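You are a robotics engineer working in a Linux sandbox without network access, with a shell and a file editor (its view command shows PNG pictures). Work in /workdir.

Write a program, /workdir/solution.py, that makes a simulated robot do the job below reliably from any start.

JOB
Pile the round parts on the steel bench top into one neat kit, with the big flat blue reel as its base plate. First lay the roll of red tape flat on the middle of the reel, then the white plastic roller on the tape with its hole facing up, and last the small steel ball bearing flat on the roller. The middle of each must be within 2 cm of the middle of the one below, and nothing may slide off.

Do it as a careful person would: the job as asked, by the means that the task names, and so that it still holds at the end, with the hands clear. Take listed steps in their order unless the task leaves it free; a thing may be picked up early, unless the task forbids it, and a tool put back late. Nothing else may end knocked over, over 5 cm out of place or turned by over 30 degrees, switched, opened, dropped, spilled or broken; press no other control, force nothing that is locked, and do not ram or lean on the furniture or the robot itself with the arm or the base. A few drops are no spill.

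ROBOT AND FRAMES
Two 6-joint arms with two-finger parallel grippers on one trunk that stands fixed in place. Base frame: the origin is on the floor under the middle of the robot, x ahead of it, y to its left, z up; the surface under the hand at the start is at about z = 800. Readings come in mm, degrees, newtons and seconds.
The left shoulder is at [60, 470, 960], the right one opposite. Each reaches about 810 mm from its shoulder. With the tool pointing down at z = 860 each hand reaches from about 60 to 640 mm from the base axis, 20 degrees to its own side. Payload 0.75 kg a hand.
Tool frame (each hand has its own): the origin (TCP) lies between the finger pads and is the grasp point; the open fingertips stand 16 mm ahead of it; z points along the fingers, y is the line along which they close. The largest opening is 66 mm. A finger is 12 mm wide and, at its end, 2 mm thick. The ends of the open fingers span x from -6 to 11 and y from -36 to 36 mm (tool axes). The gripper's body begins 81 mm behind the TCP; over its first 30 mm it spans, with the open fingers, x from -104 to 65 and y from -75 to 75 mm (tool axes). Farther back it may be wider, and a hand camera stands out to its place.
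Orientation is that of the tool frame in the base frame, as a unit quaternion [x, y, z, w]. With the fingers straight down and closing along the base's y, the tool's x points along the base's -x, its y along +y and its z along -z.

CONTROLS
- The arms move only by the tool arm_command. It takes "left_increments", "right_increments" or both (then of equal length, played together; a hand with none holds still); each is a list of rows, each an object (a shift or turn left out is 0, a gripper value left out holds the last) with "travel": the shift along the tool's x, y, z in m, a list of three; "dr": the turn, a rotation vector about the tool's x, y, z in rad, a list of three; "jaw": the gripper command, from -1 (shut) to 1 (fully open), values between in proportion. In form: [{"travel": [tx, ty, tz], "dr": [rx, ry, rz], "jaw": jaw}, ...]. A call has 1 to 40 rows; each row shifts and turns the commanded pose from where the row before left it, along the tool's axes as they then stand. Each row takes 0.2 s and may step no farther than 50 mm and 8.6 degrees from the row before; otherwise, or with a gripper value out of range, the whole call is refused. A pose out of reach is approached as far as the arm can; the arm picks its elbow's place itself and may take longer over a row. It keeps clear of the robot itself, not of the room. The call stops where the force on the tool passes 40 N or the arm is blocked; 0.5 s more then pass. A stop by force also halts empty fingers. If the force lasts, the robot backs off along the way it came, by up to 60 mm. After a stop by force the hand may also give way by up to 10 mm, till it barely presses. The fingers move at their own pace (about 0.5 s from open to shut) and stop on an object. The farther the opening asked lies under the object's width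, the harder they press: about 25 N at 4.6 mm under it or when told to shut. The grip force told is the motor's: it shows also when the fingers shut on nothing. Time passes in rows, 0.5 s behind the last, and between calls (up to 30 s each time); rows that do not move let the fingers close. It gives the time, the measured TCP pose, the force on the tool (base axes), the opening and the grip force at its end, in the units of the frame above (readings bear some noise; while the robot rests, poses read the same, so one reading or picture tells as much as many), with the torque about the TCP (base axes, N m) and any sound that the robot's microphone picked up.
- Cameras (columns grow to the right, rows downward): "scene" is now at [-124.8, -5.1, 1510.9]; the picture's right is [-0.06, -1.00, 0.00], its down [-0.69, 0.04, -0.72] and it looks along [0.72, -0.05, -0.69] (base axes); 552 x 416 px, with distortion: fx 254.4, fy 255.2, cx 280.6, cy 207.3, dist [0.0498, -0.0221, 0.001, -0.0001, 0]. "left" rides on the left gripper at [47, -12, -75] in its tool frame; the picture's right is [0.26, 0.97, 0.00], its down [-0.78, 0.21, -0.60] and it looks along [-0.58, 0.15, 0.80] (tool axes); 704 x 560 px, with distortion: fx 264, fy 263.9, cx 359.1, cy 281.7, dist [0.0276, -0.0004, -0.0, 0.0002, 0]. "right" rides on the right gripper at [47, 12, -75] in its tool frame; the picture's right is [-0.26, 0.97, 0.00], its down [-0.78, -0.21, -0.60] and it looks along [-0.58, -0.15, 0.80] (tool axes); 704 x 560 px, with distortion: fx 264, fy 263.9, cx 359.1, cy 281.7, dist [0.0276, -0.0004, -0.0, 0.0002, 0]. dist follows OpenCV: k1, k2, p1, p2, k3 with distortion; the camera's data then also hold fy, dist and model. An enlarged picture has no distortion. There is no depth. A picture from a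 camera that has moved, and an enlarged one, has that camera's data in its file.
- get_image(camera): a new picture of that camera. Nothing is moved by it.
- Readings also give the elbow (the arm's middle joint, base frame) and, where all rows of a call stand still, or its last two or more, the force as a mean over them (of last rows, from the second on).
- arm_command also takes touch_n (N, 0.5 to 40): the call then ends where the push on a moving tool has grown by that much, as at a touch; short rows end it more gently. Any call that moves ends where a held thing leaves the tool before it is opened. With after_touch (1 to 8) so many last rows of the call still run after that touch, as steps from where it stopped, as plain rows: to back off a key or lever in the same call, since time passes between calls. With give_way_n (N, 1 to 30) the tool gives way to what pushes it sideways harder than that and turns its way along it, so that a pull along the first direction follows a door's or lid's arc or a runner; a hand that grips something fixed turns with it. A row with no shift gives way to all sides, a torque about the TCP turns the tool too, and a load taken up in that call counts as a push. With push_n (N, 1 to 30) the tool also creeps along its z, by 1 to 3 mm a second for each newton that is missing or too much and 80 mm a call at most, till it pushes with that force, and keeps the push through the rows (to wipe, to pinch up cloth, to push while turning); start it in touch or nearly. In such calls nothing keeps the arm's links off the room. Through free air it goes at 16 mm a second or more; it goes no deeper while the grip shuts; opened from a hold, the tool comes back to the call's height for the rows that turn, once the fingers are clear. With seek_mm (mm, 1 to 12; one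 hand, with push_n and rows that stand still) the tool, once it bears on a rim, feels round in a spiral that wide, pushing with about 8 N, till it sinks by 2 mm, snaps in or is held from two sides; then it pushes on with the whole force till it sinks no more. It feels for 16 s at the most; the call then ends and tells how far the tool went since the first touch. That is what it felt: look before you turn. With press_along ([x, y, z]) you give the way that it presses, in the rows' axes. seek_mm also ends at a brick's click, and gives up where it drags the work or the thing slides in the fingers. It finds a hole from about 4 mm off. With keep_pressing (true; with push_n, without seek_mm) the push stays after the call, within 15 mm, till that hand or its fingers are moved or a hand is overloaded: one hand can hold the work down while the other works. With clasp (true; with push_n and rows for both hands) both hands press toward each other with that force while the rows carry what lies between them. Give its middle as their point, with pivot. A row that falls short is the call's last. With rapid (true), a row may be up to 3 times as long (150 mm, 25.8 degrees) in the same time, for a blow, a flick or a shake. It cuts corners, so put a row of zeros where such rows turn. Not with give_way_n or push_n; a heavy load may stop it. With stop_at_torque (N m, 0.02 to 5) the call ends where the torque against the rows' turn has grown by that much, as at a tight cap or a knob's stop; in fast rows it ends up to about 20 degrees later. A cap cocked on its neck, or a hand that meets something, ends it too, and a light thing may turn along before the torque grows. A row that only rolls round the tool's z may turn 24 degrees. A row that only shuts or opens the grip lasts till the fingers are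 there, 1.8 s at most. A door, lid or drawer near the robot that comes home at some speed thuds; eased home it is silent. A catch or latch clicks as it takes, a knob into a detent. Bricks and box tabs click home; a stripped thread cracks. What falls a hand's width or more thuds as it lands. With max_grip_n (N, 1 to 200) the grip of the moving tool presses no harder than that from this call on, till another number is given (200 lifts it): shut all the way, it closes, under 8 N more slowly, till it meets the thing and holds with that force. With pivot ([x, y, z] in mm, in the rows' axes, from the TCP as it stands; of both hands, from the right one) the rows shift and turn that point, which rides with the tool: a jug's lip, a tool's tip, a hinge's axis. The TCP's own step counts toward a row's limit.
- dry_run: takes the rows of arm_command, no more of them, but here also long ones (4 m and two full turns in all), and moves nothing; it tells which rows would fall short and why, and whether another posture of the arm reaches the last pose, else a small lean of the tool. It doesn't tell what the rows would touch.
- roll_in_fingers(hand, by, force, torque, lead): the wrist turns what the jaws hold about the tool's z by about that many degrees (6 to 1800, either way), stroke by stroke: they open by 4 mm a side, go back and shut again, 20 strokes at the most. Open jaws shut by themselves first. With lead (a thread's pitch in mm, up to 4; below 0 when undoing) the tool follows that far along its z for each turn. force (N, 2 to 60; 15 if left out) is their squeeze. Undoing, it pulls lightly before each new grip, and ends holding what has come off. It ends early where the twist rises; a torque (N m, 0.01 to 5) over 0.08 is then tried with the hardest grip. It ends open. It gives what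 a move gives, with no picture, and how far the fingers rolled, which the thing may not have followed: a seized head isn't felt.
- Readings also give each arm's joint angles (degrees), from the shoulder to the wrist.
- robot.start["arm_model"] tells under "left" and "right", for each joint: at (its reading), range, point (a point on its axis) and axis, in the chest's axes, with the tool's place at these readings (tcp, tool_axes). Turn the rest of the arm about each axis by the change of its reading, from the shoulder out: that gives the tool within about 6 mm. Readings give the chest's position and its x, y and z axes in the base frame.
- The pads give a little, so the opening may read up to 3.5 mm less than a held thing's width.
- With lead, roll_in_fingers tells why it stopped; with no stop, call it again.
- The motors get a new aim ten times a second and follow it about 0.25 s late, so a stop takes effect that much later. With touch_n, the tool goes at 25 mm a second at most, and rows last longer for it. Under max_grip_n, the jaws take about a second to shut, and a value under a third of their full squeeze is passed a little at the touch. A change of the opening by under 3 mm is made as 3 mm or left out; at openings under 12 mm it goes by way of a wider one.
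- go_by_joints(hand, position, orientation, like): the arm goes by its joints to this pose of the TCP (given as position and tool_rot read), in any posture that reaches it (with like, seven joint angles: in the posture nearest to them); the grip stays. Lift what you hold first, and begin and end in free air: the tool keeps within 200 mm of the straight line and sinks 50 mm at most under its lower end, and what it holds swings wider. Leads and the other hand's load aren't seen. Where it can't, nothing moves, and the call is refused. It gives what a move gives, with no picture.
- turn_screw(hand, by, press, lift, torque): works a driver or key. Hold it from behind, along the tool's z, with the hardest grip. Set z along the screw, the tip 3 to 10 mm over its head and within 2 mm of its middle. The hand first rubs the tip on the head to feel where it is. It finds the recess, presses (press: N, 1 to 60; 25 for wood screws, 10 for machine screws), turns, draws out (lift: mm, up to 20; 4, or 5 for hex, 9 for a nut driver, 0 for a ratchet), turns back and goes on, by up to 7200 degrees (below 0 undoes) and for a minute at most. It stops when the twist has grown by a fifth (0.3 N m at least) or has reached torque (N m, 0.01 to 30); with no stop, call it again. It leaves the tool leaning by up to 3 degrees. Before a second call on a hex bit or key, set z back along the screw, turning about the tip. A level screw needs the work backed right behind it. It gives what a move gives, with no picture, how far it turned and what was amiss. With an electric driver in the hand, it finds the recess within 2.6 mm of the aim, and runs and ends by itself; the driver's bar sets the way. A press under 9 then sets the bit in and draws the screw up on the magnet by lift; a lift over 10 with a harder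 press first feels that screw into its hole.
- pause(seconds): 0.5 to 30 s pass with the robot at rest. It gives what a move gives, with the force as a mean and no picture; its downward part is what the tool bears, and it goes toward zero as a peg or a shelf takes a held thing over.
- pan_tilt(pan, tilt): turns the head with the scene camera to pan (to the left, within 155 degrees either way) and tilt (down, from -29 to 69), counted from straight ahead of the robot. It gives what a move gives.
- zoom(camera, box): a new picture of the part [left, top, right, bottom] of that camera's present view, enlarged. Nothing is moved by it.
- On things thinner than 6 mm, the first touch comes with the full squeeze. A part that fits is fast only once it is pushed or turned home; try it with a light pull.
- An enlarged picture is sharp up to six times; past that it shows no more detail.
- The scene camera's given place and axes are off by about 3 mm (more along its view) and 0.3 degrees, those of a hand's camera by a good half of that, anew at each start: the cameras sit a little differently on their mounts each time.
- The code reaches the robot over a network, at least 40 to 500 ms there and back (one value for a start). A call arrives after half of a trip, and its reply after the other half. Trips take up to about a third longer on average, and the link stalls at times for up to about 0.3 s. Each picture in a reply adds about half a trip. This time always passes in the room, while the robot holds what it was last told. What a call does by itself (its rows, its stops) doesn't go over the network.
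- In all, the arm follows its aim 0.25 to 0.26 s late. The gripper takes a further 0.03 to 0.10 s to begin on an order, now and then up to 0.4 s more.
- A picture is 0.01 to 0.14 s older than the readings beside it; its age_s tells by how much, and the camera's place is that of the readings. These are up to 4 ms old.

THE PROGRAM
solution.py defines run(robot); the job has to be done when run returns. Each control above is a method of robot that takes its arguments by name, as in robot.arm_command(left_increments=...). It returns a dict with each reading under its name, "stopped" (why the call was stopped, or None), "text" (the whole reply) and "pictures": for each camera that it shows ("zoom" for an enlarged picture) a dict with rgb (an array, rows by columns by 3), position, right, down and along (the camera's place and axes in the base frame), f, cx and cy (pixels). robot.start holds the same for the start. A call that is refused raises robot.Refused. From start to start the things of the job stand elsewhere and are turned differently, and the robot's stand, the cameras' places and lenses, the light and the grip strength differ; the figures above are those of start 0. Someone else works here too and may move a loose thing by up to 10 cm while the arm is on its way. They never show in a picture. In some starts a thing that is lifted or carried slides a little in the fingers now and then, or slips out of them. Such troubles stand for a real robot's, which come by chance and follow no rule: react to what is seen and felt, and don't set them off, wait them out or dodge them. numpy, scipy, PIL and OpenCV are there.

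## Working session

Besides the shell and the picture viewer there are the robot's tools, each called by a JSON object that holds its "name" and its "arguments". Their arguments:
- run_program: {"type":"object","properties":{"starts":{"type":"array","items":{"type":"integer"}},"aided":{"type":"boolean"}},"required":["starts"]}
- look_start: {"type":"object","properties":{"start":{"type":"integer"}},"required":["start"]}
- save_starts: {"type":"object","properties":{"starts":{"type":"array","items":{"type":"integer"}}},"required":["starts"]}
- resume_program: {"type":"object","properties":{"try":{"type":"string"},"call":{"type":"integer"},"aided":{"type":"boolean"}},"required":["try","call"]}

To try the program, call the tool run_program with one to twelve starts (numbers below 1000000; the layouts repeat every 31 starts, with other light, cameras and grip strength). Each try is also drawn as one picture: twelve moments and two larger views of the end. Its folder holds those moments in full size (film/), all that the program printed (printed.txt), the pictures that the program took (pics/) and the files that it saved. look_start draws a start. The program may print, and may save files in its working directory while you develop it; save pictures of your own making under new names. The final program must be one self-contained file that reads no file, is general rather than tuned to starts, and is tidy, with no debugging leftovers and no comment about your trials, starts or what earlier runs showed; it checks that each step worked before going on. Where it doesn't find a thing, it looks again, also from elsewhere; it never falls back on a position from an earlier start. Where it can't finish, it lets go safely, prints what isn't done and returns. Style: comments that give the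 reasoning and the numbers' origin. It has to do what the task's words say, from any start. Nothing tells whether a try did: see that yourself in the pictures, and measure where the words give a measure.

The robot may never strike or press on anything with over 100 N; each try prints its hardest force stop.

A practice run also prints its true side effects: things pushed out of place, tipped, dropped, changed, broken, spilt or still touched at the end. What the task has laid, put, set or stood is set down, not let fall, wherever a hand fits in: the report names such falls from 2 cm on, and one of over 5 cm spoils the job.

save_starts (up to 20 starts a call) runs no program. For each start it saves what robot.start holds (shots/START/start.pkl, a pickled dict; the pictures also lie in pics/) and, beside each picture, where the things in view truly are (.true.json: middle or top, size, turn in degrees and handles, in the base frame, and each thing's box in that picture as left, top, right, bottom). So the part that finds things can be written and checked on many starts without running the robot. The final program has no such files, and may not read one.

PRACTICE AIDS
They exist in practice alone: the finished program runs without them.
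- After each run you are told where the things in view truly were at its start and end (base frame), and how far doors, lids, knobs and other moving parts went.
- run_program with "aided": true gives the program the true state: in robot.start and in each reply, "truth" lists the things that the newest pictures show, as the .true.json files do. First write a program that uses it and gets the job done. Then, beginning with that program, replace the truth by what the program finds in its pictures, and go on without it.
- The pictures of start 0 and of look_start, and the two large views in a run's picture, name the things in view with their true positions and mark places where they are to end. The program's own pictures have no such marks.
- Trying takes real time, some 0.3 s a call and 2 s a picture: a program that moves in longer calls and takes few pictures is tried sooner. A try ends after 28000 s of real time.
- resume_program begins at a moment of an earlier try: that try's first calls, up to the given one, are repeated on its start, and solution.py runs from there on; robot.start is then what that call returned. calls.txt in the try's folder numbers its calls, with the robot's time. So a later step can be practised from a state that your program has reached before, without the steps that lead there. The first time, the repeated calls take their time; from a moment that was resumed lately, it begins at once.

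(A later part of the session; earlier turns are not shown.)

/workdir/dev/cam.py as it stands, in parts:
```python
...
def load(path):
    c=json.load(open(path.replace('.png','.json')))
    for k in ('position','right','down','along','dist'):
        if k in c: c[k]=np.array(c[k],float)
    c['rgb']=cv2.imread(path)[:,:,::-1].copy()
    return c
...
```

```bash
cd /workdir/dev; cat p3_job.py
```

```text
# ---------------------------------------------------------------------------- the bench

MAP_CORNER, MAP_CELL, MAP_SHAPE = np.array([272.0, -560.0]), 4.0, (132, 281)  # all that the arms can reach


def photograph(robot):
    """The head camera's view of the bench, enlarged about three times."""
    wide = View(robot.get_image(camera='scene')['pictures']['scene'])
    corners = wide.project(np.array([[x, y, z] for x, z in ((270, BENCH), (800, BENCH + 60)) for y in (-560, 560)]))
    (left, top), (right, bottom) = np.maximum(corners.min(0), 0), np.minimum(corners.max(0), wide.size)
    broad = (bottom - top) * wide.size[0] / wide.size[1]
    lefts = np.linspace(left, right - broad, int(np.ceil((right - left) / (broad - 6))))
    boxes = [[round(e) for e in (x, top, x + broad, bottom)] for x in lefts]
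    return stitch([robot.zoom(camera='scene', box=box)['pictures']['zoom'] for box in boxes])


def kit_height(part):
    """Height of a part's top face in the finished kit."""
    return BENCH + sum(p.height for p in KIT[:KIT.index(part) + 1])


def lying_on(spot, part):
    return Seen(spot + part.height * UP, UP)


class Bench:
    """Where the parts lie, what each lies on, and how far each place is from anything else."""

    def __init__(self, view):
        self.view = view
        self.tops, self.supports, self.leaning = {}, {}, {}
        level = [Seen(np.array([530, 0, BENCH + z]), UP) for z in (20, 65)]
        visible = [self.search(part, level, (260, 560)) for part in KIT]
        for i, part in enumerate(KIT):
            if visible[i]:
                self.enter(view, part, visible[i])
            elif part is not REEL and not self.find_covered(part, [seen for seen in visible[i + 1:] if seen]):
                self.find_leaning(part)
        self.map_room()

    def search(self, part, planes, span):
        """Nothing hides a free part from up here, so most of its rims have to show."""
        return recognise(self.view, part, candidates(self.view, part, planes, span), (20, 20, 6), 0.7)

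    def enter(self, view, part, seen):
        """A part's size in the picture gives its height only to a centimetre: that merely picks the support."""
        height, foot = part.height, seen.top
        if slope(seen.axis) > 7:  # on the reel's edge a part leans by 11 degrees or more
            self.leaning[part] = seen.axis
            height = part.height * seen.axis[2] + part.radius * np.linalg.norm(seen.axis[:2])
            foot = seen.top + part.radius * unit(seen.axis * [1, 1, 0]) - part.height * seen.axis
        self.tops[part], self.supports[part] = view.at_height(seen.top, BENCH + height), None
        for support in KIT[:KIT.index(part)]:
            if support in self.tops:
                top = view.at_height(seen.top, self.tops[support][2] + height)
                if apart(foot + top - seen.top, self.tops[support]) < support.radius and abs(top - seen.top)[2] < 25:
                    self.tops[part], self.supports[part] = top, support

    def find_covered(self, part, above):
        """In the kit only a part's side shows; its foot is looked for under the parts above it."""
        foot, fits = [Rim(part.radius, None, part.height, 'red', -1 if part is TAPE else 1)], []
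        for upper in above:
            for height in (kit_height(p) for p in KIT[KIT.index(part) + 1:]):
                middle = np.r_[self.view.at_height(upper.top, height)[:2], kit_height(part)]
                if abs(height - upper.top[2]) < 20 and REEL in self.tops and apart(middle, self.tops[REEL]) < 60:
                    fits += [fit(self.view, foot, Seen(middle + shift, UP), (10, 0.01, 0.01), (10, 8, 6, 4, 3, 2))
                             for shift in (0, *(15 * CIRCLE[::12]))]
        seen, share = max(fits, key=lambda f: f[1][0], default=(None, [0]))
        if share[0] > 0.6:
            self.tops[part], self.supports[part] = seen.top, KIT[KIT.index(part) - 1]
        return part in self.tops

    def find_leaning(self, part):
        """A part that has slipped out of the fingers may lean on another, by up to about 30 degrees."""
        planes = [Seen(np.array([x, y, BENCH + 35]), unit(UP + 0.4 * way))
                  for x in range(340, 741, 100) for y in range(-400, 401, 100) for way in CIRCLE[::9]]
        seen = self.search(part, planes, 55)
        if seen:
            self.enter(self.view, part, seen)

    def map_room(self):
        """Distance to the nearest sharp edge that is not a part's; such a thing may be of any height."""
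        light = np.log(cv2.GaussianBlur(self.view.planes['light'], (0, 0), 0.7) + 40)
        gx, gy = (np.int16(125 * cv2.Sobel(light, cv2.CV_32F, *order)) for order in ((1, 0), (0, 1)))
        # Outlines rise by over 4.5 % a pixel somewhere; reflections in the steel are softer.
        edges = cv2.Canny(gx, gy, 22, 45, L2gradient=True)
        for part in self.tops:
            top, axis = self.seen(part)
            rim = top + (part.radius + 8) * CIRCLE @ turn_between(UP, axis).T
            outline = self.view.project(np.vstack([rim, rim - (part.height + 8) * axis]))
            cv2.fillConvexPoly(edges, cv2.convexHull(np.int32(outline)), 0)
        cells = MAP_CORNER + MAP_CELL * np.moveaxis(np.indices(MAP_SHAPE), 0, -1)
        pixels = self.view.project(np.dstack([cells, np.full(MAP_SHAPE, BENCH)])).astype(np.float32)
        taken = cv2.remap(cv2.dilate(edges, np.ones((5, 5))), pixels, None, cv2.INTER_NEAREST) > 0
        # The bench's front edge runs along the whole map and is in nobody's way.
        rows = np.nonzero(taken[:MAP_SHAPE[0] // 4].mean(1) > 0.3)[0]
        self.front = MAP_CORNER[0] + MAP_CELL * (rows.max() + 3 if len(rows) else 0)
        taken[cells[..., 0] < self.front] = False
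        self.room = MAP_CELL * cv2.distanceTransform(np.uint8(~taken), cv2.DIST_L2, 5)

    def room_at(self, points):
        index = np.round((points[..., :2] - MAP_CORNER) / MAP_CELL).astype(int).clip(0, np.array(MAP_SHAPE) - 1)
        return self.room[index[..., 0], index[..., 1]]

    def seen(self, part):
        return Seen(self.tops[part], self.leaning.get(part, UP))

    def in_place(self, part):
        """12 mm leaves room for the survey's error within the 20 that the job allows."""
        below = KIT[KIT.index(part) - 1]
        return (below in self.tops and self.supports.get(part) is below and part not in self.leaning
                and apart(self.tops[part], self.tops[below]) < 12)


# ---------------------------------------------------------------------------- planning

PAD_X = 3.3  # the middle of the pads in the tool frame
FINGERTIP = np.array([8.3, 0.0, 16.4])  # their lowest corner when the hand is tilted
# The open hand as balls (x, y, z, radius in the tool frame): fingers, body, camera, mount, wrist.
HAND_BALLS = np.array([[x, side * y, z, radius] for side in (-1, 1) for x, y, z, radius in (
    (3, 36, 11, 5), (4, 42, -10, 11), (4, 52, -45, 22), (0, 55, -96, 25), (0, 0, -96, 35),
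    (50, 12, -80, 16), (-82, 0, -95, 28), (0, 0, -170, 45))], float)
# Beyond 46 degrees the camera would touch the bench; under 15 it sees too little of the grasp.
TILTS = (15, 22, 28, 34, 38, 42, 46)
YAWS = (0, -12, 12, -25, 25, -40, 40, -60, 60)
CLEARANCE = 24.0  # of a carried part: enough should it sink in the fingers, and no great fall should it slip out

Move = namedtuple('Move', 'cost arm part tilt pick_yaw place_yaw support spot')


def grasp_pose(arm, part, seen, tilt, yaw, back=0.0, up=0.0):
    """The pose in which the hand holds a part, or one that far behind and above it."""
    rotation = arm.attitude(seen.top, tilt, yaw)
    offset = -rotation @ [PAD_X, 0, part.pinch] - back * heading(rotation)
    offset[2] = up + part.tip_gap - part.height - (rotation @ FINGERTIP)[2]
    frame = turn_between(UP, seen.axis)
    return seen.top + frame @ offset, frame @ rotation


def pose_cost(bench, arm, part, seen, tilt, yaw):
    """How awkward it is to take or leave a part there; about 10 is still safe."""
    pose = position, rotation = grasp_pose(arm, part, seen, tilt, yaw)
    # From 545 mm on the elbow straightens, and past 575 its friction alone stops the arm.
    cost = (max(arm.stretch(pose) - 545, 0) / 8) ** 2 + (yaw / 30) ** 2 + ((tilt - 22) / 16) ** 2
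    bend = arm.wrist_bend(pose)
    cost += (max(14 - bend, 0) / 3) ** 2 + 100 * (bend < 7 or slope(-rotation[:, 2]) > 50)
    balls = position + HAND_BALLS[:, :3] @ rotation.T
    balls, radii = np.vstack([balls, balls - 20 * heading(rotation) + 5 * UP]), np.tile(HAND_BALLS[:, 3], 2)
    cost += (max(22 - np.min(bench.room_at(balls) - radii), 0) / 10) ** 2
    cost += (max(BENCH + 4 - np.min(balls[:, 2] - radii), 0) / 1.5) ** 2
    for other, there in bench.tops.items():
        beneath = there[2] < seen.top[2] - part.height + 1 and apart(there, seen.top) < other.radius
        if other is not part and not beneath:
            beside, over = np.maximum(apart(balls, there) - other.radius, 0), np.maximum(balls[:, 2] - there[2], 0)
            cost += (max(12 - np.min(np.hypot(beside, over) - radii), 0) / 4) ** 2
    # What has failed here is tried another way.
    for attitude in arm.failed_at(part, seen.top):
        cost += 5 * np.exp(-(degrees_of(attitude.T @ arm.attitude(seen.top, tilt, yaw)) / 20) ** 2)
    return cost


def free_spots(bench, part):
    """Bare places that both arms reach well, where one may leave a part for the other."""
    for x in range(380, 621, 30):
        for y in range(-240, 241, 30):
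            spot = np.array([x, y, BENCH])
            if (x > bench.front + 45 and bench.room_at(spot) > part.radius + 25
                    and all(apart(spot, top) > part.radius + p.radius + 25 for p, top in bench.tops.items())):
                yield spot


def plan(bench, arms, part, support):
    """The next move that brings a part onto its support, or, with none, out of the way."""
    def options(seen):
        """For each arm and tilt the best (cost, yaw)."""
        return {(arm, tilt): min((pose_cost(bench, arm, part, seen, tilt, yaw), yaw) for yaw in YAWS)
                for arm in arms for tilt in TILTS}

    def between(picks, places, onto, spot, extra=0):
        return [Move(picks[arm, tilt][0] + cost + extra, arm, part, tilt, picks[arm, tilt][1], yaw, onto, spot)
                for (arm, tilt), (cost, yaw) in places.items()]

    def best(moves):
        for move in sorted(moves, key=lambda m: m.cost):
            start = grasp_pose(move.arm, part, bench.seen(part), move.tilt, move.pick_yaw)
            goal = grasp_pose(move.arm, part, lying_on(move.spot, part), move.tilt, move.place_yaw)
            if move.cost < 80 and all(move.arm.wrist_bend(pose) > 6 for pose in move.arm.arc(start, goal, 40)):
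                return move
        return None

    picks, moves = options(bench.seen(part)), []
    if support:
        places = options(lying_on(bench.tops[support], part))
        moves = between(picks, places, support, bench.tops[support])
    relay_cost = 7  # a second grasp and carry
    move = best(moves)
    if move is None or move.cost > relay_cost:
        for spot in free_spots(bench, part):
            there = options(lying_on(spot, part))
            rest = min(m.cost for m in between(there, places, support, None)) if support else 0
            moves += between(picks, there, None, spot, relay_cost + rest)
        move = best(moves)
    if move is None:
        raise Trouble(f'there is no safe way to move the {part.name}')
    return move


# ---------------------------------------------------------------------------- taking and leaving

def holds(arm, part):
    """The pads give, so the opening reads up to 3.5 mm under the diameter."""
    return -7 < arm.width - 2 * part.radius < 2.5


def pick(bench, move):
    """Grasp a part across its diameter; gives where it was found.

    The fingers come down behind the part, where it is narrower, and then slide forward along it.
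    Joints that keep their direction follow well, so every stage goes on down and forward.
    """
    arm, part, seen = move.arm, move.part, bench.seen(move.part)

    def goal(back, up):
        return grasp_pose(arm, part, seen, move.tilt, move.pick_yaw, back, up)

    def look(span):
        found = arm.locate(arm.view(), part, seen, span)
        if found is None and span >= 10:
            raise Trouble(f'the {part.name} is no longer where it was')
        return found or seen

    arm.reach_out(*goal(35, part.height + 30))
    # The readings are up to 30 mm off. A part that is farther off has been moved, unless a
    # second survey has shown it in the same place.
    seen = look(55 if arm.failed_at(part, seen.top) else 35)
    sideways = min((FULL_OPENING / 2 - part.radius) / 2, 3)
    # back, up, how far a new look may move the aim (the lower the camera, the flatter and less
    # telling its view), and how far off the hand may be: forward, sideways, in height
    for back, up, span, slack in ((24, part.height + 6, 10, (6, 3, 5)), (15, 5, 3.5, (4, sideways, 3)),
                                  (0, 0, None, (2.5, 2.5, 1.8))):
        for _ in range(5):
            arm.go(*goal(back, up), step=7)
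            seen = look(span) if span else seen
            position, rotation = goal(back, up)
            axes = np.array([np.cross(rotation[:, 1], seen.axis), rotation[:, 1], seen.axis])
            error = np.max(abs(axes @ (arm.pose[0] - position)) / slack)
            if error < 1:
                break
        if error > 2:
            raise Trouble(f'the hand does not settle at the {part.name}')
    arm.jaw(0)
    if not holds(arm, part):
        raise Trouble(f'the fingers missed the {part.name}')
    return seen


def in_tool_frame(arm, seen):
    position, rotation = arm.pose
    return Seen((seen.top - position) @ rotation, seen.axis @ rotation)


def in_hand(arm, view, part, held):
    """How the part sits in the fingers now; it may have slid."""
    if not holds(arm, part):
        raise Trouble(f'the {part.name} slipped out of the fingers')
    position, rotation = arm.pose
    top, axis = position + rotation @ held.top, rotation @ held.axis
    # Between the pads it can only sink, shift ahead or back, and swivel about the jaws' line.
    guesses = [Seen(top - sink * UP, turn(np.radians(swivel) * rotation[:, 1]) @ axis)
               for sink in (0, 6, 12, 18) for swivel in (0, -12, 12)]
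    seen = track(view, part, guesses + candidates(view, part, guesses[::3], 15), (6, 6, 8))
    if seen is None:
        raise Trouble(f'it is not clear how the {part.name} sits in the fingers')
    return in_tool_frame(arm, seen)


def leaving_pose(arm, part, held, spot, tilt, yaw):
    """The pose in which the held part stands on the spot, as level as the arm can make it."""
    rotation = arm.attitude(spot, tilt, yaw)
    fix = rotvec_of(turn_between(rotation @ held.axis, UP))
    for share in np.linspace(1, 0, 6):
        level = turn(share * fix) @ rotation
        pose = spot - level @ (held.top - part.height * held.axis), level
        if 8 < slope(-level[:, 2]) < 48 and arm.stretch(pose) < 570 and arm.wrist_bend(pose) > 7:
            break
    return pose


def carry(bench, arm, part, held, goal):
    """Take the held part to a pose, clear of the bench and the other parts but no higher."""
    poses = arm.path(goal, 16)
    balls = np.vstack([HAND_BALLS, np.r_[held.top - part.height * held.axis, 0]])
    widths = np.r_[HAND_BALLS[:, 3], part.radius]
    lifts = np.zeros(len(poses))
    for i, (position, rotation) in enumerate(poses):
        points = position + arm.rise * UP + balls[:, :3] @ (rotation @ arm.lean).T
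        floor = np.full(len(balls), BENCH)
        for other, top in bench.tops.items():
            if other is not part:
                floor = np.maximum(floor, top[2] * (apart(points, top) < other.radius + widths + 20))
        lifts[i] = np.max(floor + CLEARANCE + balls[:, 3] - points[:, 2])
    points = np.array([position for position, _ in poses])
    # Ramps of 35 degrees lead up to each rise and down from it.
    points[:, 2] = np.max(points[:, 2] + np.maximum(lifts, 0) - 0.7 * apart(points[:, None], points), 1)
    position, rotation = arm.pose
    arm.go(np.r_[position[:2], max(position[2], points[0, 2] + arm.rise)], rotation, step=8)
    arm.follow([(point, rotation) for point, (_, rotation) in zip(points, poses)])


def set_down(arm, part, depth):
    """Lower the part till it stands, by that much at most, and let go.

    Friction hides a light touch in the force reading, but the arm is soft (0.8 N/mm): once the
    hand has stayed 4 mm behind its command, the part bears on its support with some 3 N.
    """
    behind = 0
    for _ in range(depth // 4):
        before = arm.read[0][2]
        arm.send([(arm.command[0] - down * UP, arm.command[1]) for down in (2, 4)])
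        behind = max(behind + 4 - (before - arm.read[0][2]), 0)
        if behind > 4:
            break
    else:
        raise Trouble(f'the {part.name} met nothing to stand on')
    arm.send([(arm.command[0] + (behind + 2) * UP, arm.command[1])])
    # No wider than need be: a fingertip that rests on the support would drag that along.
    arm.jaw(2 * part.radius + 8)


def place(bench, move, held):
    """Bring the held part over its spot, and down to where set_down() begins to feel for it."""
    arm, part, support, spot = move.arm, move.part, move.support, move.spot

    def above(up, shift=0.0):
        return leaving_pose(arm, part, held, spot + shift + up * UP, move.tilt, move.place_yaw)

    if support:
        # The held part would hide its support, so that is first looked at from the side.
        ahead = heading(above(0)[1])
        sideways = np.cross(UP, ahead) * np.sign(np.cross(UP, ahead) @ (arm.pose[0] - spot))
        for aside, back, up, span in ((65, 5, CLEARANCE + 2, 35), (55, 35, CLEARANCE + 15, 50)):
            carry(bench, arm, part, held, above(up, aside * sideways - back * ahead))
            view = arm.view()
            held = in_hand(arm, view, part, held)
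            found = arm.locate(view, support, Seen(spot, UP), span)
            if found:
                spot = found.top
                break
        else:
            raise Trouble(f'the {support.name} is no longer where it was')
        arm.go(*above(CLEARANCE), step=10)
    else:
        carry(bench, arm, part, held, above(CLEARANCE))
    held = in_hand(arm, arm.view(), part, held)
    arm.go(*above(12), step=6)


def transfer(bench, move):
    """Move a part; if that fails while it is in the hand, it goes back to where it came from."""
    arm, part = move.arm, move.part
    held, where, yaw = None, bench.tops[part], move.pick_yaw
    try:
        seen = pick(bench, move)
        held, origin, offset = in_tool_frame(arm, seen), arm.pose, seen.top - where
        where, yaw = move.spot, move.place_yaw
        # The arm's readings are off from the survey by about as much everywhere.
        bench.tops = {p: top + offset for p, top in bench.tops.items()}
        place(bench, move._replace(spot=move.spot + offset), held)
        set_down(arm, part, 48)
    except Trouble:
        arm.failures.append((part, where, arm.attitude(where, move.tilt, yaw)))
        if held and holds(arm, part):
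            carry(bench, arm, part, held, (origin[0] + CLEARANCE * UP, origin[1]))
            arm.go(origin[0] + 16 * UP, origin[1], step=6)
            set_down(arm, part, 48)
        raise


def retire(arm, part=None):
    """Let go of the part, on whatever is under it, and take the arm out of the way."""
    for attempt in range(3):
        try:
            if part and holds(arm, part) and attempt == 0:
                set_down(arm, part, 120)
            if part and arm.width < 2 * part.radius + 3:
                arm.jaw(2 * part.radius + 8)
            arm.withdraw()
            return
        except Trouble as trouble:
            print(f'Withdrawing once more: {trouble}.')


# ---------------------------------------------------------------------------- the job

def next_step(bench):
    """The part to move next and what it is to lie on (None: out of the way); None when all is done."""
    for below, part in zip(KIT, KIT[1:]):
        if not bench.in_place(part):
            # A later part that has come to lie on the reel or on another part is taken off first, top down.
            for later in reversed(KIT[KIT.index(part) + 1:]):
                if bench.supports.get(later) or later in bench.leaning:
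                    return later, None
            return part, below
    return None


def look_for(bench, arms, part):
    """Search the bench with the hands' cameras, which see behind what hides a part from the head."""
    for arm in arms:
        try:
            for y, reach in ((300, 300), (300, 430), (0, 430), (0, 300)):
                way = swing(arm.azimuth([500, y * arm.outward]))
                position = arm.shoulder + way @ [reach, 0, 0]
                arm.reach_out(position, arm.attitude(position, 15))
                view = arm.view()
                planes = [Seen(np.r_[(position + way @ [130, 0, 0])[:2], BENCH + z], UP) for z in (10, 30, 55)]
                seen = recognise(view, part, candidates(view, part, planes, 190), (20, 20, 6), 0.65)
                if seen:
                    # The slope that the part seems to have is the hand's own lean.
                    top = view.origin + turn_between(seen.axis, UP) @ (seen.top - view.origin)
                    bench.enter(view, part, Seen(top, UP))
                    bench.map_room()
                    return
        finally:
            retire(arm)
    raise Trouble(f'the {part.name} is not to be seen')


def run(robot):
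    arms = [Arm(robot, side) for side in ('left', 'right')]
    for arm in arms:
        try:
            arm.go_home()
        except Trouble:
            retire(arm)
    robot.pan_tilt(pan=0, tilt=47)
    bench, dead_ends = Bench(photograph(robot)), 0
    # Three moves do it, or six if each part has to change hands; the rest is for mishaps.
    for _ in range(20):
        step, move = next_step(bench), None
        if step is None or dead_ends == 3:
            break
        try:
            for part in step:
                if part and part not in bench.tops:
                    look_for(bench, arms, part)
            move = plan(bench, arms, *step)
            transfer(bench, move)
        except Trouble as trouble:
            print(f'Once more: {trouble}.')
        if move:
            retire(move.arm, move.part)
        bench, dead_ends = Bench(photograph(robot)), 0 if move else dead_ends + 1
    undone = [part.name for part in KIT[1:] if not bench.in_place(part)]
    print(f'Not in place: {", ".join(undone)}.' if undone else 'The kit is complete.')
```

```bash
cd /workdir/dev; cat p4_log.py; cat p5_lean.py; cat build.sh; cat sub.py; cat /tmp/ev.py; cat /tmp/show.sh; ls /workdir/runs | tail -30
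```

```text
# ---- development logging
import sys, time, pickle
np.set_printoptions(precision=1, suppress=True, linewidth=220)
_LOG = open('log.txt', 'w')
_N = [0]
_T = [0]
def L(*a):
    print(f'[{_N[0]} t{_T[0]:.0f}]', *a, file=_LOG, flush=True)

class _Robot:
    def __init__(self, robot):
        self._r = robot; self.start = robot.start; self.Refused = robot.Refused
    def __getattr__(self, name):
        f = getattr(self._r, name)
        def call(**kw):
            _N[0] += 1
            r = f(**kw)
            _T[0] = r.get('t', _T[0]); self.last = r
            if r.get('truth'): self.truth = r['truth']
            odd = [l for l in r['text'].split('\n') if l.strip() and not l.startswith(('t: ', 'left_', 'right_', 'chest', 'head pan', 'left joints', 'right joints'))]
            if odd and name in ('arm_command', 'go_by_joints'):
                L('   !!', name, ' | '.join(odd)[:300])
            return r
        return call

def _wrap(owner, name, after):
    f = getattr(owner, name)
    def g(*a, **k):
        try:
            r = f(*a, **k)
        except Trouble as e:
            L('  XX', name, e); raise
        after(r, *a, **k); return r
    setattr(owner, name, g)

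_GOAL = [None]
def _follow(r, arm, poses):
    p, R = poses[-1]; F = swing(arm.azimuth(p)); rep = arm.robot.last; _GOAL[0] = p
    L(f"   {arm.side[0]} go {p.round()} err {(arm.read[0]-p)@F} ang {np.degrees(rotvec_of(arm.read[1]@R.T))@F} F {(np.array(rep[arm.side+'_contact_force'])@F).round()} q {np.round(rep[arm.side+'_joint angles'])[3:6]} bias {np.degrees(arm.bias)} w {arm.width}")
_wrap(Arm, 'follow', _follow)
_wrap(Arm, 'locate', lambda r, arm, view, part, known, span: L(f"  locate {part.name} {None if r is None else r.top} d {None if r is None else (r.top-known.top)[:2]} tcp-top {None if r is None else (arm.pose[0]-r.top)@swing(arm.azimuth(r.top))} lean {np.degrees(rotvec_of(arm.lean))} rise {arm.rise:.1f} cam {arm.camera_shift}"))
_wrap(Arm, 'jaw', lambda r, arm, v: L('  jaw', v, arm.width, arm.read[0]))
class _G:
    def __getattr__(self, k): return globals()[k]
    def __setattr__(self, k, v): globals()[k] = v
_g = _G()
_wrap(_g, 'in_hand', lambda r, arm, view, part, held: L('  in_hand', r.top, (100*r.axis).round(), 'd', r.top-held.top, f'{np.degrees(np.arccos(min(1,r.axis@held.axis))):.1f}deg'))
_wrap(_g, 'plan', lambda m, *a: L('PLAN', m.arm.side, m.part.name, f'cost {m.cost:.1f} tilt', m.tilt, 'yaws', m.pick_yaw, m.place_yaw, m.support and m.support.name, m.spot))
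_wrap(_g, 'pick', lambda *a: None)
_wrap(_g, 'look_for', lambda r, b, arms, part: L('  XX look_for found', part.name, b.tops[part]))
_wrap(_g, 'set_down', lambda r, arm, part, depth: L('  set_down: off goal', arm.read[0]-_GOAL[0]+12*UP))
_wrap(Bench, '__init__', lambda r, b, *a: L('BENCH', *[f"{p.name} {t} on {b.supports[p] and b.supports[p].name}{' LEAN ' + str((100*b.leaning[p]).round()) if p in b.leaning else ''};" for p, t in b.tops.items()], 'front', b.front))
_C = []
_K = dict(hand=-1, survey=-1)
_v0 = Arm.view
def _v1(arm):
    _K['hand'] += 1
    return _v0(arm)
Arm.view = _v1
def _keep(kind, robot, view, **k):
    _C.append(dict(kind=kind, n=dict(_K), call=_N[0], origin=view.origin.copy(), axes=view.axes.copy(), truth=getattr(robot, 'truth', None), **k)); pickle.dump(_C, open('looks.pkl', 'wb'))
_l0 = Arm.locate
def _l1(arm, view, part, known, *a, **k):
    _keep('locate', arm.robot, view, part=part.name, known=tuple(known.top), axis=known.axis, a=a)
    return _l0(arm, view, part, known, *a, **k)
Arm.locate = _l1
_i0 = in_hand
def in_hand(arm, view, part, held):
    _keep('held', arm.robot, view, part=part.name, held=tuple(held), pose=arm.pose)
    return _i0(arm, view, part, held)
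_p0 = photograph
def photograph(robot, *a):
    _K['survey'] += 1
    view = _p0(robot, *a)
    _keep('survey', robot, view)
    return view
def _rec(r, view, part, guesses, spread, least=0.6):
    if r is not None:
        L('     rec', part.name, least, 'shares', (100 * fit(view, part.rims, r, spread, (1,))[1]).round(), r.top, f'{slope(r.axis):.1f}deg')
    else:
        L('     rec', part.name, least, 'NONE')
_wrap(_g, 'recognise', _rec)
_wrap(_g, 'track', _rec)
_run = run
def run(robot):
    _run(_Robot(robot))

# ---- practice only: first leave each part on the reel's edge, so that it leans
_plan0 = plan
_done = set()
def plan(bench, arms, part, support):
    m = _plan0(bench, arms, part, support)
    if m.support and part not in _done and part not in bench.leaning:
        rng = np.random.default_rng(int(abs(bench.tops[REEL][0] * 100)) + KIT.index(part))
        toward = unit((bench.tops[part] - bench.tops[REEL]) * [1, 1, 0])
        for _ in range(30):
            spot = bench.tops[REEL] + turn([0, 0, rng.uniform(-1.0, 1.0)]) @ toward * (88.7 + part.radius * rng.uniform(0.25, 0.7))
            c, yaw = min((pose_cost(bench, m.arm, part, lying_on(spot, part), m.tilt, y), y) for y in YAWS)
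            if c < 15 and spot[0] > bench.front + 45 and all(apart(spot, t) > part.radius + p.radius + 10 for p, t in bench.tops.items() if p not in (part, REEL)):
                _done.add(part); L('PLAN lean at', spot)
                return m._replace(support=None, spot=spot, place_yaw=yaw)
    return m
#!/bin/bash
cd /workdir
if [ "$1" = final ]; then cat dev/p1_vision.py dev/p2_arm.py dev/p3_job.py > solution.py
else cat dev/p1_vision.py dev/p2_arm.py dev/p3_job.py dev/p4_log.py > solution.py; fi
cat dev/p1_vision.py dev/p2_arm.py dev/p3_job.py > dev/sol.py
python3 -m py_compile solution.py && rm -rf __pycache__ && wc -l solution.py
def sub(path, pairs):
    path='/workdir/dev/'+path
    s=open(path).read()
    for a,b in pairs:
        assert s.count(a)==1,(s.count(a),a)
        s=s.replace(a,b)
    open(path,'w').write(s)
import sys,re,glob,numpy as np
for pat in sys.argv[1:]:
  for f in sorted(glob.glob(f'runs/{pat}/log.txt')):
    print('==',f.split('/')[1])
    for l in open(f):
        l=re.sub(r'\s+',' ',l.strip()); l=re.sub(r' t\d+\]',']',l)
        if 'BENCH' in l: print(re.sub(r'(\d)\.\d?',r'\1',l).replace(' on None','').replace('[ ','[').replace(' ]',']')[:140].split('front')[0])
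        elif 'PLAN' in l: print(re.sub(r'(\d)\.\d?(?=[ \]])',r'\1',l))
        elif 'XX' in l: print(l[:110])
        elif 'in_hand' in l:
            d=np.array(re.search(r' d \[(.*?)\]',l)[1].split(),float)
            if np.linalg.norm(d)>2.5 or float(re.search(r'([\d.]+)deg',l)[1])>3: print(l)
        elif 'locate' in l and 'None' in l: print(l[:30])
        elif 'set_down' in l:
            if np.linalg.norm(np.array(re.search(r'goal \[(.*?)\]',l)[1].split(),float))>3: print(l)
#!/bin/bash
awk -v a=$2 -v b=$3 '{n=substr($1,2)+0; if(n>=a&&n<=b) print}' /workdir/runs/$1/log.txt | grep -v "rec .* 0.7 " | sed 's/ ang .* F / F /; s/  */ /g; s/ cam .*//' | cut -c1-${4:-150}
010_start41
011_start0
011_start1
011_start10
011_start11
011_start12
011_start2
011_start4
011_start5
011_start6
011_start7
011_start8
011_start9
012_start13
012_start14
012_start15
012_start16
012_start17
012_start18
012_start19
012_start2
012_start20
012_start21
012_start22
012_start23
013_start25
013_start26
013_start27
013_start28
013_start30
```

```bash
cd /workdir; python3 /tmp/ev.py '013_start2[678]' 013_start30 | cut -c1-170
```

```text
== 013_start26
[7] BENCH reel [543 -10 812]; tape [471 -187 819]; roller [342 111 830]; bearing [325 -300 812]; 
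[7] PLAN right tape cost 3 tilt 34 yaws -25 0 reel [543 -10 812 ]
[7] PLAN lean at [449 -56 812 ]
[37] BENCH reel [543 -9 812]; tape [446 -57 826] LEAN [-23 -11 97]; roller [342 111 830]; bearing [325 -300 812]; 
[37] PLAN right tape cost 9 tilt 46 yaws 60 25 reel [543 -9 812 ]
[56] in_hand [-0.4 -0.5 4.2] [-72. -0. -69.] d [-0.5 -2.5 0.8] 0.3deg
[74] BENCH reel [543 -10 812]; tape [544 -10 831] on reel; roller [342 111 830]; bearing [325 -300 812]; 
[74] PLAN right roller cost 2 tilt 38 yaws 0 0 tape [544 -10 831]
[74] PLAN lean at [434 -16 812 ]
[78] locate roller None d None
[78] XX pick the roller is no longer where it was
[87] BENCH reel [543 -10 812]; tape [544 -10 831] on reel; roller [428 149 830]; bearing [325 -300 812]; 
[87] PLAN left roller cost 5 tilt 42 yaws 40 0 tape [544 -10 831]
[118] BENCH reel [543 -10 812]; tape [543 -10 831] on reel; roller [544 -10 861] on tape; bearing [325 -300 812]; 
[118] PLAN right bearing cost 6 tilt 38 yaws -60 0 roller [544 -10 861 ]
[118] PLAN lean at [470 -70 812 ]
[139] set_down: off goal [-0.3 -1.3 -2.8]
[148] BENCH reel [543 -10 812]; tape [543 -10 831] on reel; roller [544 -10 861] on tape; bearing [467 -74 819] LEAN [-33 -27 91]; 
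[148] PLAN left bearing cost 11 tilt 46 yaws -25 0 roller [544 -10 861 ]
[180] BENCH reel [543 -9 812]; tape [543 -9 831] on reel; roller [543 -10 861] on tape; bearing [545 -10 873] on roller; 
== 013_start27
[7] BENCH reel [360 -121 812]; tape [607 -259 819]; roller [344 25 830]; bearing [358 -358 812]; 
[7] PLAN right tape cost 0 tilt 22 yaws 0 0 reel [ 360 -121 812 ]
[7] PLAN lean at [457 -77 812 ]
[11] locate tape None d None t
[11] XX pick the tape is no longer where it was
[20] BENCH reel [360 -121 812]; tape [524 -238 819]; roller [344 25 830]; bearing [358 -358 812]; 
[20] PLAN right tape cost 0 tilt 22 yaws 0 0 reel [ 360 -121 812 ]
[51] BENCH reel [360 -121 812]; tape [362 -119 831] on reel; roller [344 25 830]; bearing [358 -358 812]; 
[51] PLAN right roller cost 0 tilt 22 yaws 0 0 tape [ 362 -119 831 ]
[51] PLAN lean at [404 -28 812 ]
[81] BENCH reel [360 -121 812]; tape [362 -119 831] on reel; roller [408 -19 836] LEAN [10 22 97]; bearing [358 -358 812]; 
[81] PLAN right roller cost 10 tilt 28 yaws 40 0 tape [ 362 -119 831 ]
[113] BENCH reel [359 -121 812]; tape [362 -119 831] on reel; roller [359 -119 861] on tape; bearing [358 -358 812]; 
[113] PLAN right bearing cost 0 tilt 22 yaws -12 0 roller [ 359 -119 861 ]
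[113] PLAN lean at [ 433 -191 812 ]
[142] BENCH reel [359 -121 812]; tape [362 -119 831] on reel; roller [359 -119 861] on tape; bearing [432 -191 819] LEAN [29 -30 91]; 
[142] PLAN right bearing cost 2 tilt 22 yaws -40 0 roller [ 359 -119 861 ]
[174] BENCH reel [359 -121 812]; tape [362 -119 831] on reel; roller [359 -119 861] on tape; bearing [360 -118 873] on roller; 
== 013_start28
[7] BENCH reel [498 58 812]; tape [474 -246 819]; roller [423 243 830]; bearing [396 -90 812]; 
[7] PLAN right tape cost 7 tilt 42 yaws 40 0 reel [498 58 812 ]
[7] PLAN lean at [459 -36 812 ]
[31] set_down: off goal [-2.2 0.9 -6.8]
[40] BENCH reel [499 58 812]; tape [460 -33 827] LEAN [-11 -29 95]; roller [423 243 830]; bearing [396 -90 812]; 
[40] PLAN left tape cost 2 tilt 38 yaws 0 0 reel [499 58 812 ]
[71] BENCH reel [499 58 812]; tape [497 56 831] on reel; roller [423 243 830]; bearing [396 -90 812]; 
[71] PLAN left roller cost 0 tilt 22 yaws 0 0 tape [497 56 831 ]
[71] PLAN lean at [537 147 812 ]
[100] BENCH reel [498 58 812]; tape [497 56 831] on reel; roller [538 157 837] LEAN [11 28 95]; bearing [396 -90 812]; 
[100] PLAN left roller cost 0 tilt 22 yaws 0 0 tape [497 56 831 ]
[131] BENCH reel [498 57 812]; tape [497 56 831] on reel; roller [498 56 861] on tape; bearing [396 -90 812]; 
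[131] PLAN left bearing cost 1 tilt 34 yaws 0 0 roller [498 56 861 ]
[131] PLAN lean at [403 26 812 ]
[161] BENCH reel [498 57 812]; tape [497 56 831] on reel; roller [498 56 861] on tape; bearing [401 22 818] LEAN [-31 -12 94]; 
[161] PLAN left bearing cost 1 tilt 22 yaws 25 0 roller [498 56 861 ]
[193] BENCH reel [498 57 812]; tape [497 56 831] on reel; roller [497 56 861] on tape; bearing [498 54 873] on roller; 
== 013_start30
[7] BENCH reel [518 92 812]; tape [444 -256 819]; roller [554 301 830]; bearing [454 -150 812]; 
[7] PLAN right tape cost 7 tilt 22 yaws 0 0 None [380 -30 800]
[11] locate tape None d None t
[11] XX pick the tape is no longer where it was
[20] BENCH reel [518 92 812]; tape [350 -219 819]; roller [554 301 830]; bearing [454 -150 812]; 
[20] PLAN right tape cost 7 tilt 22 yaws 0 0 None [380 -30 800]
[42] set_down: off goal [1. 4.4 2.5]
[51] BENCH reel [518 92 812]; tape [381 -25 819]; roller [554 301 830]; bearing [454 -150 812]; 
[51] PLAN left tape cost 0 tilt 22 yaws 0 0 reel [518 92 812 ]
[51] PLAN lean at [419 59 812 ]
[80] BENCH reel [518 93 812]; tape [418 58 826] LEAN [-24 -8 97]; roller [554 301 830]; bearing [454 -150 812]; 
[80] PLAN left tape cost 0 tilt 22 yaws 0 0 reel [518 93 812 ]
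[112] BENCH reel [518 92 812]; tape [520 91 831] on reel; roller [554 301 830]; bearing [454 -150 812]; 
[112] PLAN left roller cost 0 tilt 22 yaws 0 0 tape [520 91 831 ]
[112] PLAN lean at [506 200 812 ]
[141] BENCH reel [518 92 812]; tape [520 91 831] on reel; roller [503 202 836] LEAN [-3 27 96]; bearing [454 -150 812]; 
[141] PLAN left roller cost 0 tilt 22 yaws 0 0 tape [520 91 831 ]
[173] BENCH reel [517 92 812]; tape [519 91 831] on reel; roller [520 92 861] on tape; bearing [454 -150 812]; 
[173] PLAN right bearing cost 7 tilt 22 yaws 0 0 None [380 -30 800]
[193] set_down: off goal [0.5 2.8 1.4]
[202] BENCH reel [517 92 812]; tape [519 91 831] on reel; roller [520 92 861] on tape; bearing [380 -26 812]; 
[202] PLAN left bearing cost 0 tilt 22 yaws 0 0 roller [520 92 861 ]
[202] PLAN lean at [454 22 812 ]
[221] set_down: off goal [-1.1 0.1 3.3]
[230] BENCH reel [518 92 812]; tape [519 91 831] on reel; roller [520 92 861] on tape; bearing [448 18 818] LEAN [-22 -32 92]; 
[230] PLAN left bearing cost 2 tilt 28 yaws -25 0 roller [520 92 861 ]
[262] BENCH reel [517 92 812]; tape [519 91 831] on reel; roller [519 92 861] on tape; bearing [521 90 873] on roller; 
```

```bash
cd /workdir; python3 /tmp/ev.py 013_start25 | cut -c1-170; grep -n "" runs/013_start25/log.txt | sed -n '40,110p' | grep -v "rec " | sed 's/  */ /g' | cut -c1-230
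```

```text
== 013_start25
[7] BENCH reel [467 78 812]; tape [609 -274 819]; roller [420 257 830]; bearing [434 -145 812]; 
[7] PLAN right tape cost 4 tilt 42 yaws -25 0 reel [467 78 812 ]
[7] PLAN lean at [537 0 812 ]
[41] BENCH reel [467 78 812]; tape [544 2 826] LEAN [19 -18 96]; roller [420 257 830]; bearing [434 -145 812]; 
[41] PLAN right tape cost 3 tilt 42 yaws 0 0 reel [467 78 812 ]
[45] locate tape None d None t
[45] XX pick the tape is no longer where it was
[54] BENCH reel [467 78 812]; tape [641 2 819]; roller [420 257 830]; bearing [434 -145 812]; 
[54] PLAN left tape cost 51 tilt 46 yaws 0 -40 reel [467 78 812 ]
[67] XX pick the hand does not settle at the tape
[68] XX follow the left arm did not get there
[69] XX follow the left arm did not get there
[70] XX follow the left arm did not get there
[74] BENCH reel [467 78 812]; tape [641 2 819]; roller [420 256 830]; bearing [434 -145 812]; 
[74] PLAN right tape cost 73 tilt 46 yaws 12 0 reel [467 78 812 ]
[89] XX pick the hand does not settle at the tape
[93] XX follow the right arm stopped in row 4 (right hand): the force on the tool passed its limit at 40 N (th
[95] XX follow the right arm did not get there
[97] XX follow the right arm did not get there
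[101] BENCH reel [467 78 812]; tape [641 2 819]; roller [420 257 830]; bearing [434 -145 812]; 
[101] PLAN right tape cost 77 tilt 46 yaws 0 0 reel [467 78 812 ]
[102] XX follow the right arm did not get there
[102] XX pick the right arm did not get there
[104] XX follow the right arm did not get there
[106] XX follow the right arm did not get there
[108] XX follow the right arm did not get there
[112] BENCH reel [467 78 812]; tape [641 2 819]; roller [420 257 830]; bearing [434 -145 812]; 
[112] XX plan there is no safe way to move the tape
[116] BENCH reel [467 78 812]; tape [641 2 819]; roller [420 257 830]; bearing [434 -145 812]; 
[116] XX plan there is no safe way to move the tape
[120] BENCH reel [467 78 812]; tape [641 2 819]; roller [420 257 830]; bearing [434 -145 812]; 
[120] XX plan there is no safe way to move the tape
[124] BENCH reel [467 78 812]; tape [641 2 819]; roller [420 257 830]; bearing [434 -145 812]; 
42:[41 t48] BENCH reel [467.2 78.3 812. ] on None; tape [544. 2.8 826.6] on None LEAN [ 19. -18. 96.]; roller [420.6 257. 830. ] on None; bearing [ 434.5 -145.8 812. ] on None; front 356.0
43:[41 t48] PLAN right tape cost 3.2 tilt 42 yaws 0 0 reel [467.2 78.3 812. ]
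44:[42 t54] r go [ 279. -265. 961.] err [-2.5 -2.4 -2.6] ang [-0. 0.2 -0.2] F [-4. -1. 4.] q [129. -3. 53.] bias [-0.1 0.5 0.4 0.3 -0.1] w 66.0
45:[43 t57] r go [527. -33. 941.] err [ 0. -0.3 4.1] ang [ 0.3 -0.3 0. ] F [-23. 4. -1.] q [71. 24. 35.] bias [-0.1 0.3 0.3 0. -0.1] w 66.0
46:[44 t59] r go [527. -33. 878.] err [ 0.1 -0.8 2.9] ang [-0. 0. -0.2] F [ 2. -1. 6.] q [75. 30. 27.] bias [-0.1 0.2 0.3 0.4 0. ] w 66.0
48:[45 t59] locate tape None d None tcp-top None lean [-1.9 0.2 1.7] rise -1.2 cam [-0.7 0.1 0.5]
49:[45 t59] XX pick the tape is no longer where it was
50:[46 t61] r go [522. -39. 921.] err [-1.3 0.1 -6. ] ang [0.1 0.5 0.3] F [17. -1. -6.] q [76. 26. 31.] bias [0. 0.4 0.4 0.1 0.1] w 66.0
51:[47 t63] r go [521. -40. 941.] err [ 0.7 -0.5 -0.2] ang [-0.3 -0. 0. ] F [ 1. -1. -10.] q [74. 24. 33.] bias [-0. 0.5 0.3 0.3 0.1] w 66.0
52:[48 t63] jaw 66.0 66.0 [521.6 -40. 941. ]
53:[49 t67] r go [ 279. -265. 961.] err [-0.2 -0. -0.2] ang [ 0.3 -0.1 0. ] F [14. -1. -1.] q [129. -2. 53.] bias [-0. 0.5 0.3 0.3 0.1] w 66.0
58:[54 t68] BENCH reel [467.2 78.3 812. ] on None; tape [641.3 2.5 819. ] on None; roller [420.6 257. 830. ] on None; bearing [ 434.5 -145.8 812. ] on None; front 356.0
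59:[54 t68] PLAN left tape cost 51.1 tilt 46 yaws 0 -40 reel [467.2 78.3 812. ]
60:[55 t76] l go [294. 282. 960.] err [-2.6 1. -4.9] ang [0.1 0.8 0.2] F [-1. 2. 4.] q [129. -0. 53.] bias [0. 0. 0. 0. 0.] w 66.0
61:[56 t79] l go [611. 27. 940.] err [-2.4 -1.2 -5.5] ang [-0. 0.8 -0. ] F [-30. 0. -2.] q [48. -0. 38.] bias [0.1 0. 0.4 0. 0. ] w 66.0
62:[57 t81] l go [611. 27. 870.] err [-0.5 1.3 -4.1] ang [-0.1 0.2 -0. ] F [ 4. -2. 4.] q [53. 1. 28.] bias [-0. 0.2 0.5 0. -0.2] w 66.0
64:[58 t81] locate tape [648.1 4.5 819. ] d [6.8 2. ] tcp-top [-43.1 -4.2 48.9] lean [-0.1 -0.9 0.1] rise 1.6 cam [0.8 1.5 0.2]
65:[59 t83] l go [627. 22. 845.] err [ 0.4 -0.5 -2.1] ang [ 0.1 0.2 -0. ] F [-32. -1. 2.] q [43. 0. 32.] bias [ 0. 0.4 0.2 0. -0. ] w 66.0
67:[60 t83] locate tape [648. 4.6 819. ] d [-0.1 0.1] tcp-top [-26.9 -0.5 25.6] lean [-0.1 -1. 0.1] rise 1.9 cam [0.8 1.6 0.2]
68:[61 t85] l go [633. 16. 824.] err [0.6 0.1 0. ] ang [ 0.2 0.2 -0. ] F [-35. 0. 3.] q [36. -0. 33.] bias [ 0. 0.7 -0.4 -0.2 0.5] w 66.0
70:[62 t85] locate tape [648.1 4.5 819. ] d [ 0.1 -0.1] tcp-top [-18. 0.1 7.2] lean [-0.1 -1. 0.1] rise 1.7 cam [0.5 1.7 0.2]
71:[63 t86] l go [645. 7. 820.] err [-5.1 -0.3 1.6] ang [-0.3 -0.2 -0. ] F [-35. -0. 3.] q [28. 1. 37.] bias [ 0. -2.5 5.9 -0.2 -2.8] w 66.0
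72:[64 t87] !! arm_command left hand out of reach, approached as far as the arm can: row 2 (row 2: joint 2 at its end (1 is at the shoulder); short by 4.0 mm and 0.0 degrees)
73:[64 t87] l go [645. 7. 820.] err [-5. -0.2 1.6] ang [-0.3 -0.2 -0. ] F [-17. -1. 3.] q [28. 1. 37.] bias [-0. -7.6 16.2 0.3 -8.1] w 66.0
74:[65 t88] l go [645. 7. 820.] err [-6.5 0.8 -3.3] ang [ 0. -0.4 -0.1] F [34. -0. 0.] q [30. 0. 35.] bias [-0.1 -6.1 9.3 0.6 -5.4] w 66.0
75:[66 t90] l go [645. 7. 820.] err [-6.7 0.9 -3.4] ang [ 0.1 -1. 0.2] F [32. 1. 8.] q [32. 0. 33.] bias [ -0.1 -9.3 17.2 0.6 -11. ] w 66.0
76:[67 t91] l go [645. 7. 820.] err [-11. 0.7 -3. ] ang [ 0. 0.3 -0.3] F [35. 1. 5.] q [33. 1. 34.] bias [-0.2 -8.5 11.3 0.9 -8.9] w 66.0
77:[67 t91] XX pick the hand does not settle at the tape
78:[68 t93] XX follow the left arm did not get there
79:[69 t94] XX follow the left arm did not get there
80:[70 t96] XX follow the left arm did not get there
85:[74 t96] BENCH reel [467.2 78.3 812. ] on None; tape [641.2 2.5 819. ] on None; roller [420.6 256.9 830. ] on None; bearing [ 434.5 -145.8 812. ] on None; front 356.0
86:[74 t96] PLAN right tape cost 73.2 tilt 46 yaws 12 0 reel [467.2 78.3 812. ]
87:[75 t103] r go [ 295. -283. 961.] err [ 0.1 -0. -0.2] ang [ 0.1 -0.2 -0.2] F [ 0. -2. 7.] q [129. -3. 53.] bias [-0. 0.5 0.3 0.3 0.1] w 66.0
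88:[76 t107] r go [617. -27. 941.] err [-0.4 1.1 3.6] ang [ 0.5 -0.2 -0.3] F [-32. 3. -3.] q [44. 14. 41.] bias [-0. 0.2 0.5 0.2 -0.1] w 66.0
89:[77 t109] r go [617. -27. 872.] err [-0.4 -0.6 -0.1] ang [ 0.4 0.2 -0.2] F [-6. 1. 3.] q [50. 18. 31.] bias [0. 0.2 0.5 0. 0.1] w 66.0
91:[78 t109] locate tape [642.6 5.9 819. ] d [1.4 3.4] tcp-top [-41.3 -10.2 51.1] lean [-2.9 0.4 2.7] rise -1.4 cam [-0.5 -0.5 0.7]
92:[79 t111] r go [625. -16. 848.] err [-1.3 -0.2 0.1] ang [-0.4 -0.2 -0. ] F [-30. 1. 4.] q [44. 15. 31.] bias [-0. -0.1 1.2 0.1 -0.5] w 66.0
94:[80 t111] locate tape [642.7 5.9 819. ] d [0.1 0. ] tcp-top [-28.3 -5.9 27.1] lean [-2.9 0.2 2.7] rise -1.8 cam [-0.1 0.2 0.6]
95:[81 t113] r go [631. -8. 828.] err [-0.7 0.4 1.4] ang [-0. 0.1 0.3] F [-27. 2. 5.] q [36. 14. 33.] bias [ 0. -0.3 1.4 -0.2 -0.4] w 66.0
97:[82 t113] locate tape [643.7 6. 819. ] d [1. 0.1] tcp-top [-19.5 -2.9 8.6] lean [-2.9 0.2 2.7] rise -1.9 cam [-0.5 -0.1 0.8]
98:[83 t114] r go [632. -8. 828.] err [ 1.2 -0.8 0.5] ang [-0.7 -0.1 0.3] F [-35. 2. 4.] q [34. 13. 34.] bias [ 0. -0.1 0.9 0.2 -0.2] w 66.0
100:[84 t114] locate tape [643.6 5.4 819. ] d [-0.1 -0.6] tcp-top [-16.4 -4.3 8.1] lean [-2.9 0.2 2.7] rise -1.6 cam [-0.1 -0.3 0.6]
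101:[85 t116] !! arm_command right hand out of reach, approached as far as the arm can: row 3 (row 3: joint 2 at its end (1 is at the shoulder); short by 5.0 mm and 0.0 degrees)
102:[85 t116] r go [641. 3. 823.] err [-6.9 -1.5 2.1] ang [-0.7 -0. 0.3] F [-6. -0. 3.] q [28. 12. 37.] bias [ 0.1 -4.8 10.2 -0.6 -4.6] w 66.0
103:[86 t117] r go [641. 3. 823.] err [-6.8 -0.4 1.6] ang [ 0.1 -0.9 -0. ] F [34. -3. 4.] q [30. 13. 35.] bias [ 0.1 -4.8 9.8 -1.6 -4.8] w 66.0
104:[87 t118] r go [641. 3. 823.] err [-7.8 -1.8 1.9] ang [-0.6 -0.5 -0. ] F [33. -2. 5.] q [30. 12. 35.] bias [ 0.2 -4.8 9.8 -1.8 -4.9] w 66.0
105:[88 t119] r go [641. 3. 823.] err [-8.3 -3.2 2.5] ang [-1.4 -0.2 0.1] F [28. -4. 6.] q [30. 11. 35.] bias [ 0.2 -4.8 9.5 -1.3 -4.8] w 66.0
106:[89 t120] r go [641. 3. 823.] err [-7.7 -2.5 2.9] ang [-1.6 -0.3 0.7] F [-0. -2. 6.] q [29. 12. 36.] bias [ 0.3 -4.8 9.1 -1.3 -4.5] w 66.0
107:[89 t120] XX pick the hand does not settle at the tape
108:[90 t122] r go [632. -10. 866.] err [ 0.2 0.6 -8.5] ang [-1.5 0.9 1.3] F [37. -3. -6.] q [33. 11. 38.] bias [ 0.2 -3.8 7.8 -0.8 -3.6] w 66.0
109:[91 t124] r go [632. -10. 942.] err [-3.4 -0.5 -3.4] ang [-1.2 -0. 0.8] F [-34. 1. -4.] q [28. 9. 47.] bias [ 0.2 -6.1 11.1 -0.8 -5.4] w 66.0
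110:[92 t125] jaw 66.0 66.0 [629.4 -12.3 938.3]
```

```bash
cd /workdir; ls shots | head -50 | tr '\n' ' '; ls shots/0 2>/dev/null; ls shots/$(ls shots | head -1)/pics; python3 - <<'E'
import json,glob
f=sorted(glob.glob('shots/*/pics/*scene.true.json'))[0]
print(open(f).read()[:1500])
import pickle
s=pickle.load(open(f.split('/pics')[0]+'/start.pkl','rb'))
print(s['arm_model']['left'])
E
```

```text
0 1 10 11 12 13 14 15 16 17 18 19 2 20 21 22 23 24 25 26 27 28 29 3 30 4 5 6 7 8 9 pics
start.pkl
000_left.json
000_left.png
000_left.true.json
000_right.json
000_right.png
000_right.true.json
000_scene.json
000_scene.png
000_scene.true.json
{"time_s": 0.0, "things": [{"name": "insulating tape", "centre": [579.0, -221.0, 809.0], "size": [62.0, 62.0, 19.0], "yaw": -83.0, "tilt": 0, "foot_top_z": [800.0, 819.0], "box": [315, 203, 332, 218]}, {"name": "component reel", "centre": [596.0, 42.0, 806.0], "size": [176.0, 176.0, 12.0], "yaw": 46.0, "tilt": 0, "foot_top_z": [800.0, 812.0], "box": [234, 195, 279, 230]}, {"name": "idler roller", "centre": [460.0, 242.0, 815.0], "size": [59.0, 59.0, 30.0], "yaw": 120.0, "tilt": 0, "foot_top_z": [800.0, 830.0], "box": [188, 231, 209, 250]}, {"name": "ball bearing", "centre": [334.0, -167.0, 806.0], "size": [40.0, 40.0, 12.0], "yaw": 147.0, "tilt": 0, "foot_top_z": [800.0, 812.0], "box": [315, 259, 328, 272]}, {"name": "paste stencil", "centre": [449.0, -745.0, 810.0], "size": [360.0, 300.0, 20.0], "yaw": 90.0, "tilt": 0, "foot_top_z": [800.0, 820.0], "box": [407, 197, 562, 270]}, {"name": "open paste jar", "centre": [460.0, 436.0, 833.0], "size": [66.0, 66.0, 66.0], "yaw": -90.0, "tilt": 0, "foot_top_z": [800.0, 866.0], "box": [123, 226, 152, 254]}]}
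{'at': [51.82, 16.98, 0.0, 67.95, 0.08, 95.88, 51.75], 'range': [[-175.0, 175.0], [-104.0, 70.0], [0.0, 0.0], [2.0, 178.0], [-175.0, 175.0], [-105.0, 126.0], [-175.0, 175.0]], 'point': [[60.0, 470.0, -48.1], [60.0, 470.0, 0.0], [60.0, 470.0, 0.0], [149.4, 356.3, 269.5], [272.5, 199.7, 287.2], [334.1, 121.4, 296.0], [333.0, 122.5, 191.3]], 'axis': [[0.0, 0.0, -1.0], [0.7861, 0.6181, 0.0], [0.0, 0.0, 0.0], [0.7861, 0.6181, 0.0], [-0.6157, 0.783, -0.0882], [0.7862, 0.618, -0.0014], [0.0099, -0.0104, 0.9999]], 'slides': [False, False, False, False, False, False, False], 'tcp': [332.2, 123.5, 96.3], 'tool_axes': [[-1.0, 0.0005, 0.0091], [0.0006, 0.9999, 0.0104], [-0.0091, 0.0104, -0.9999]]}
```

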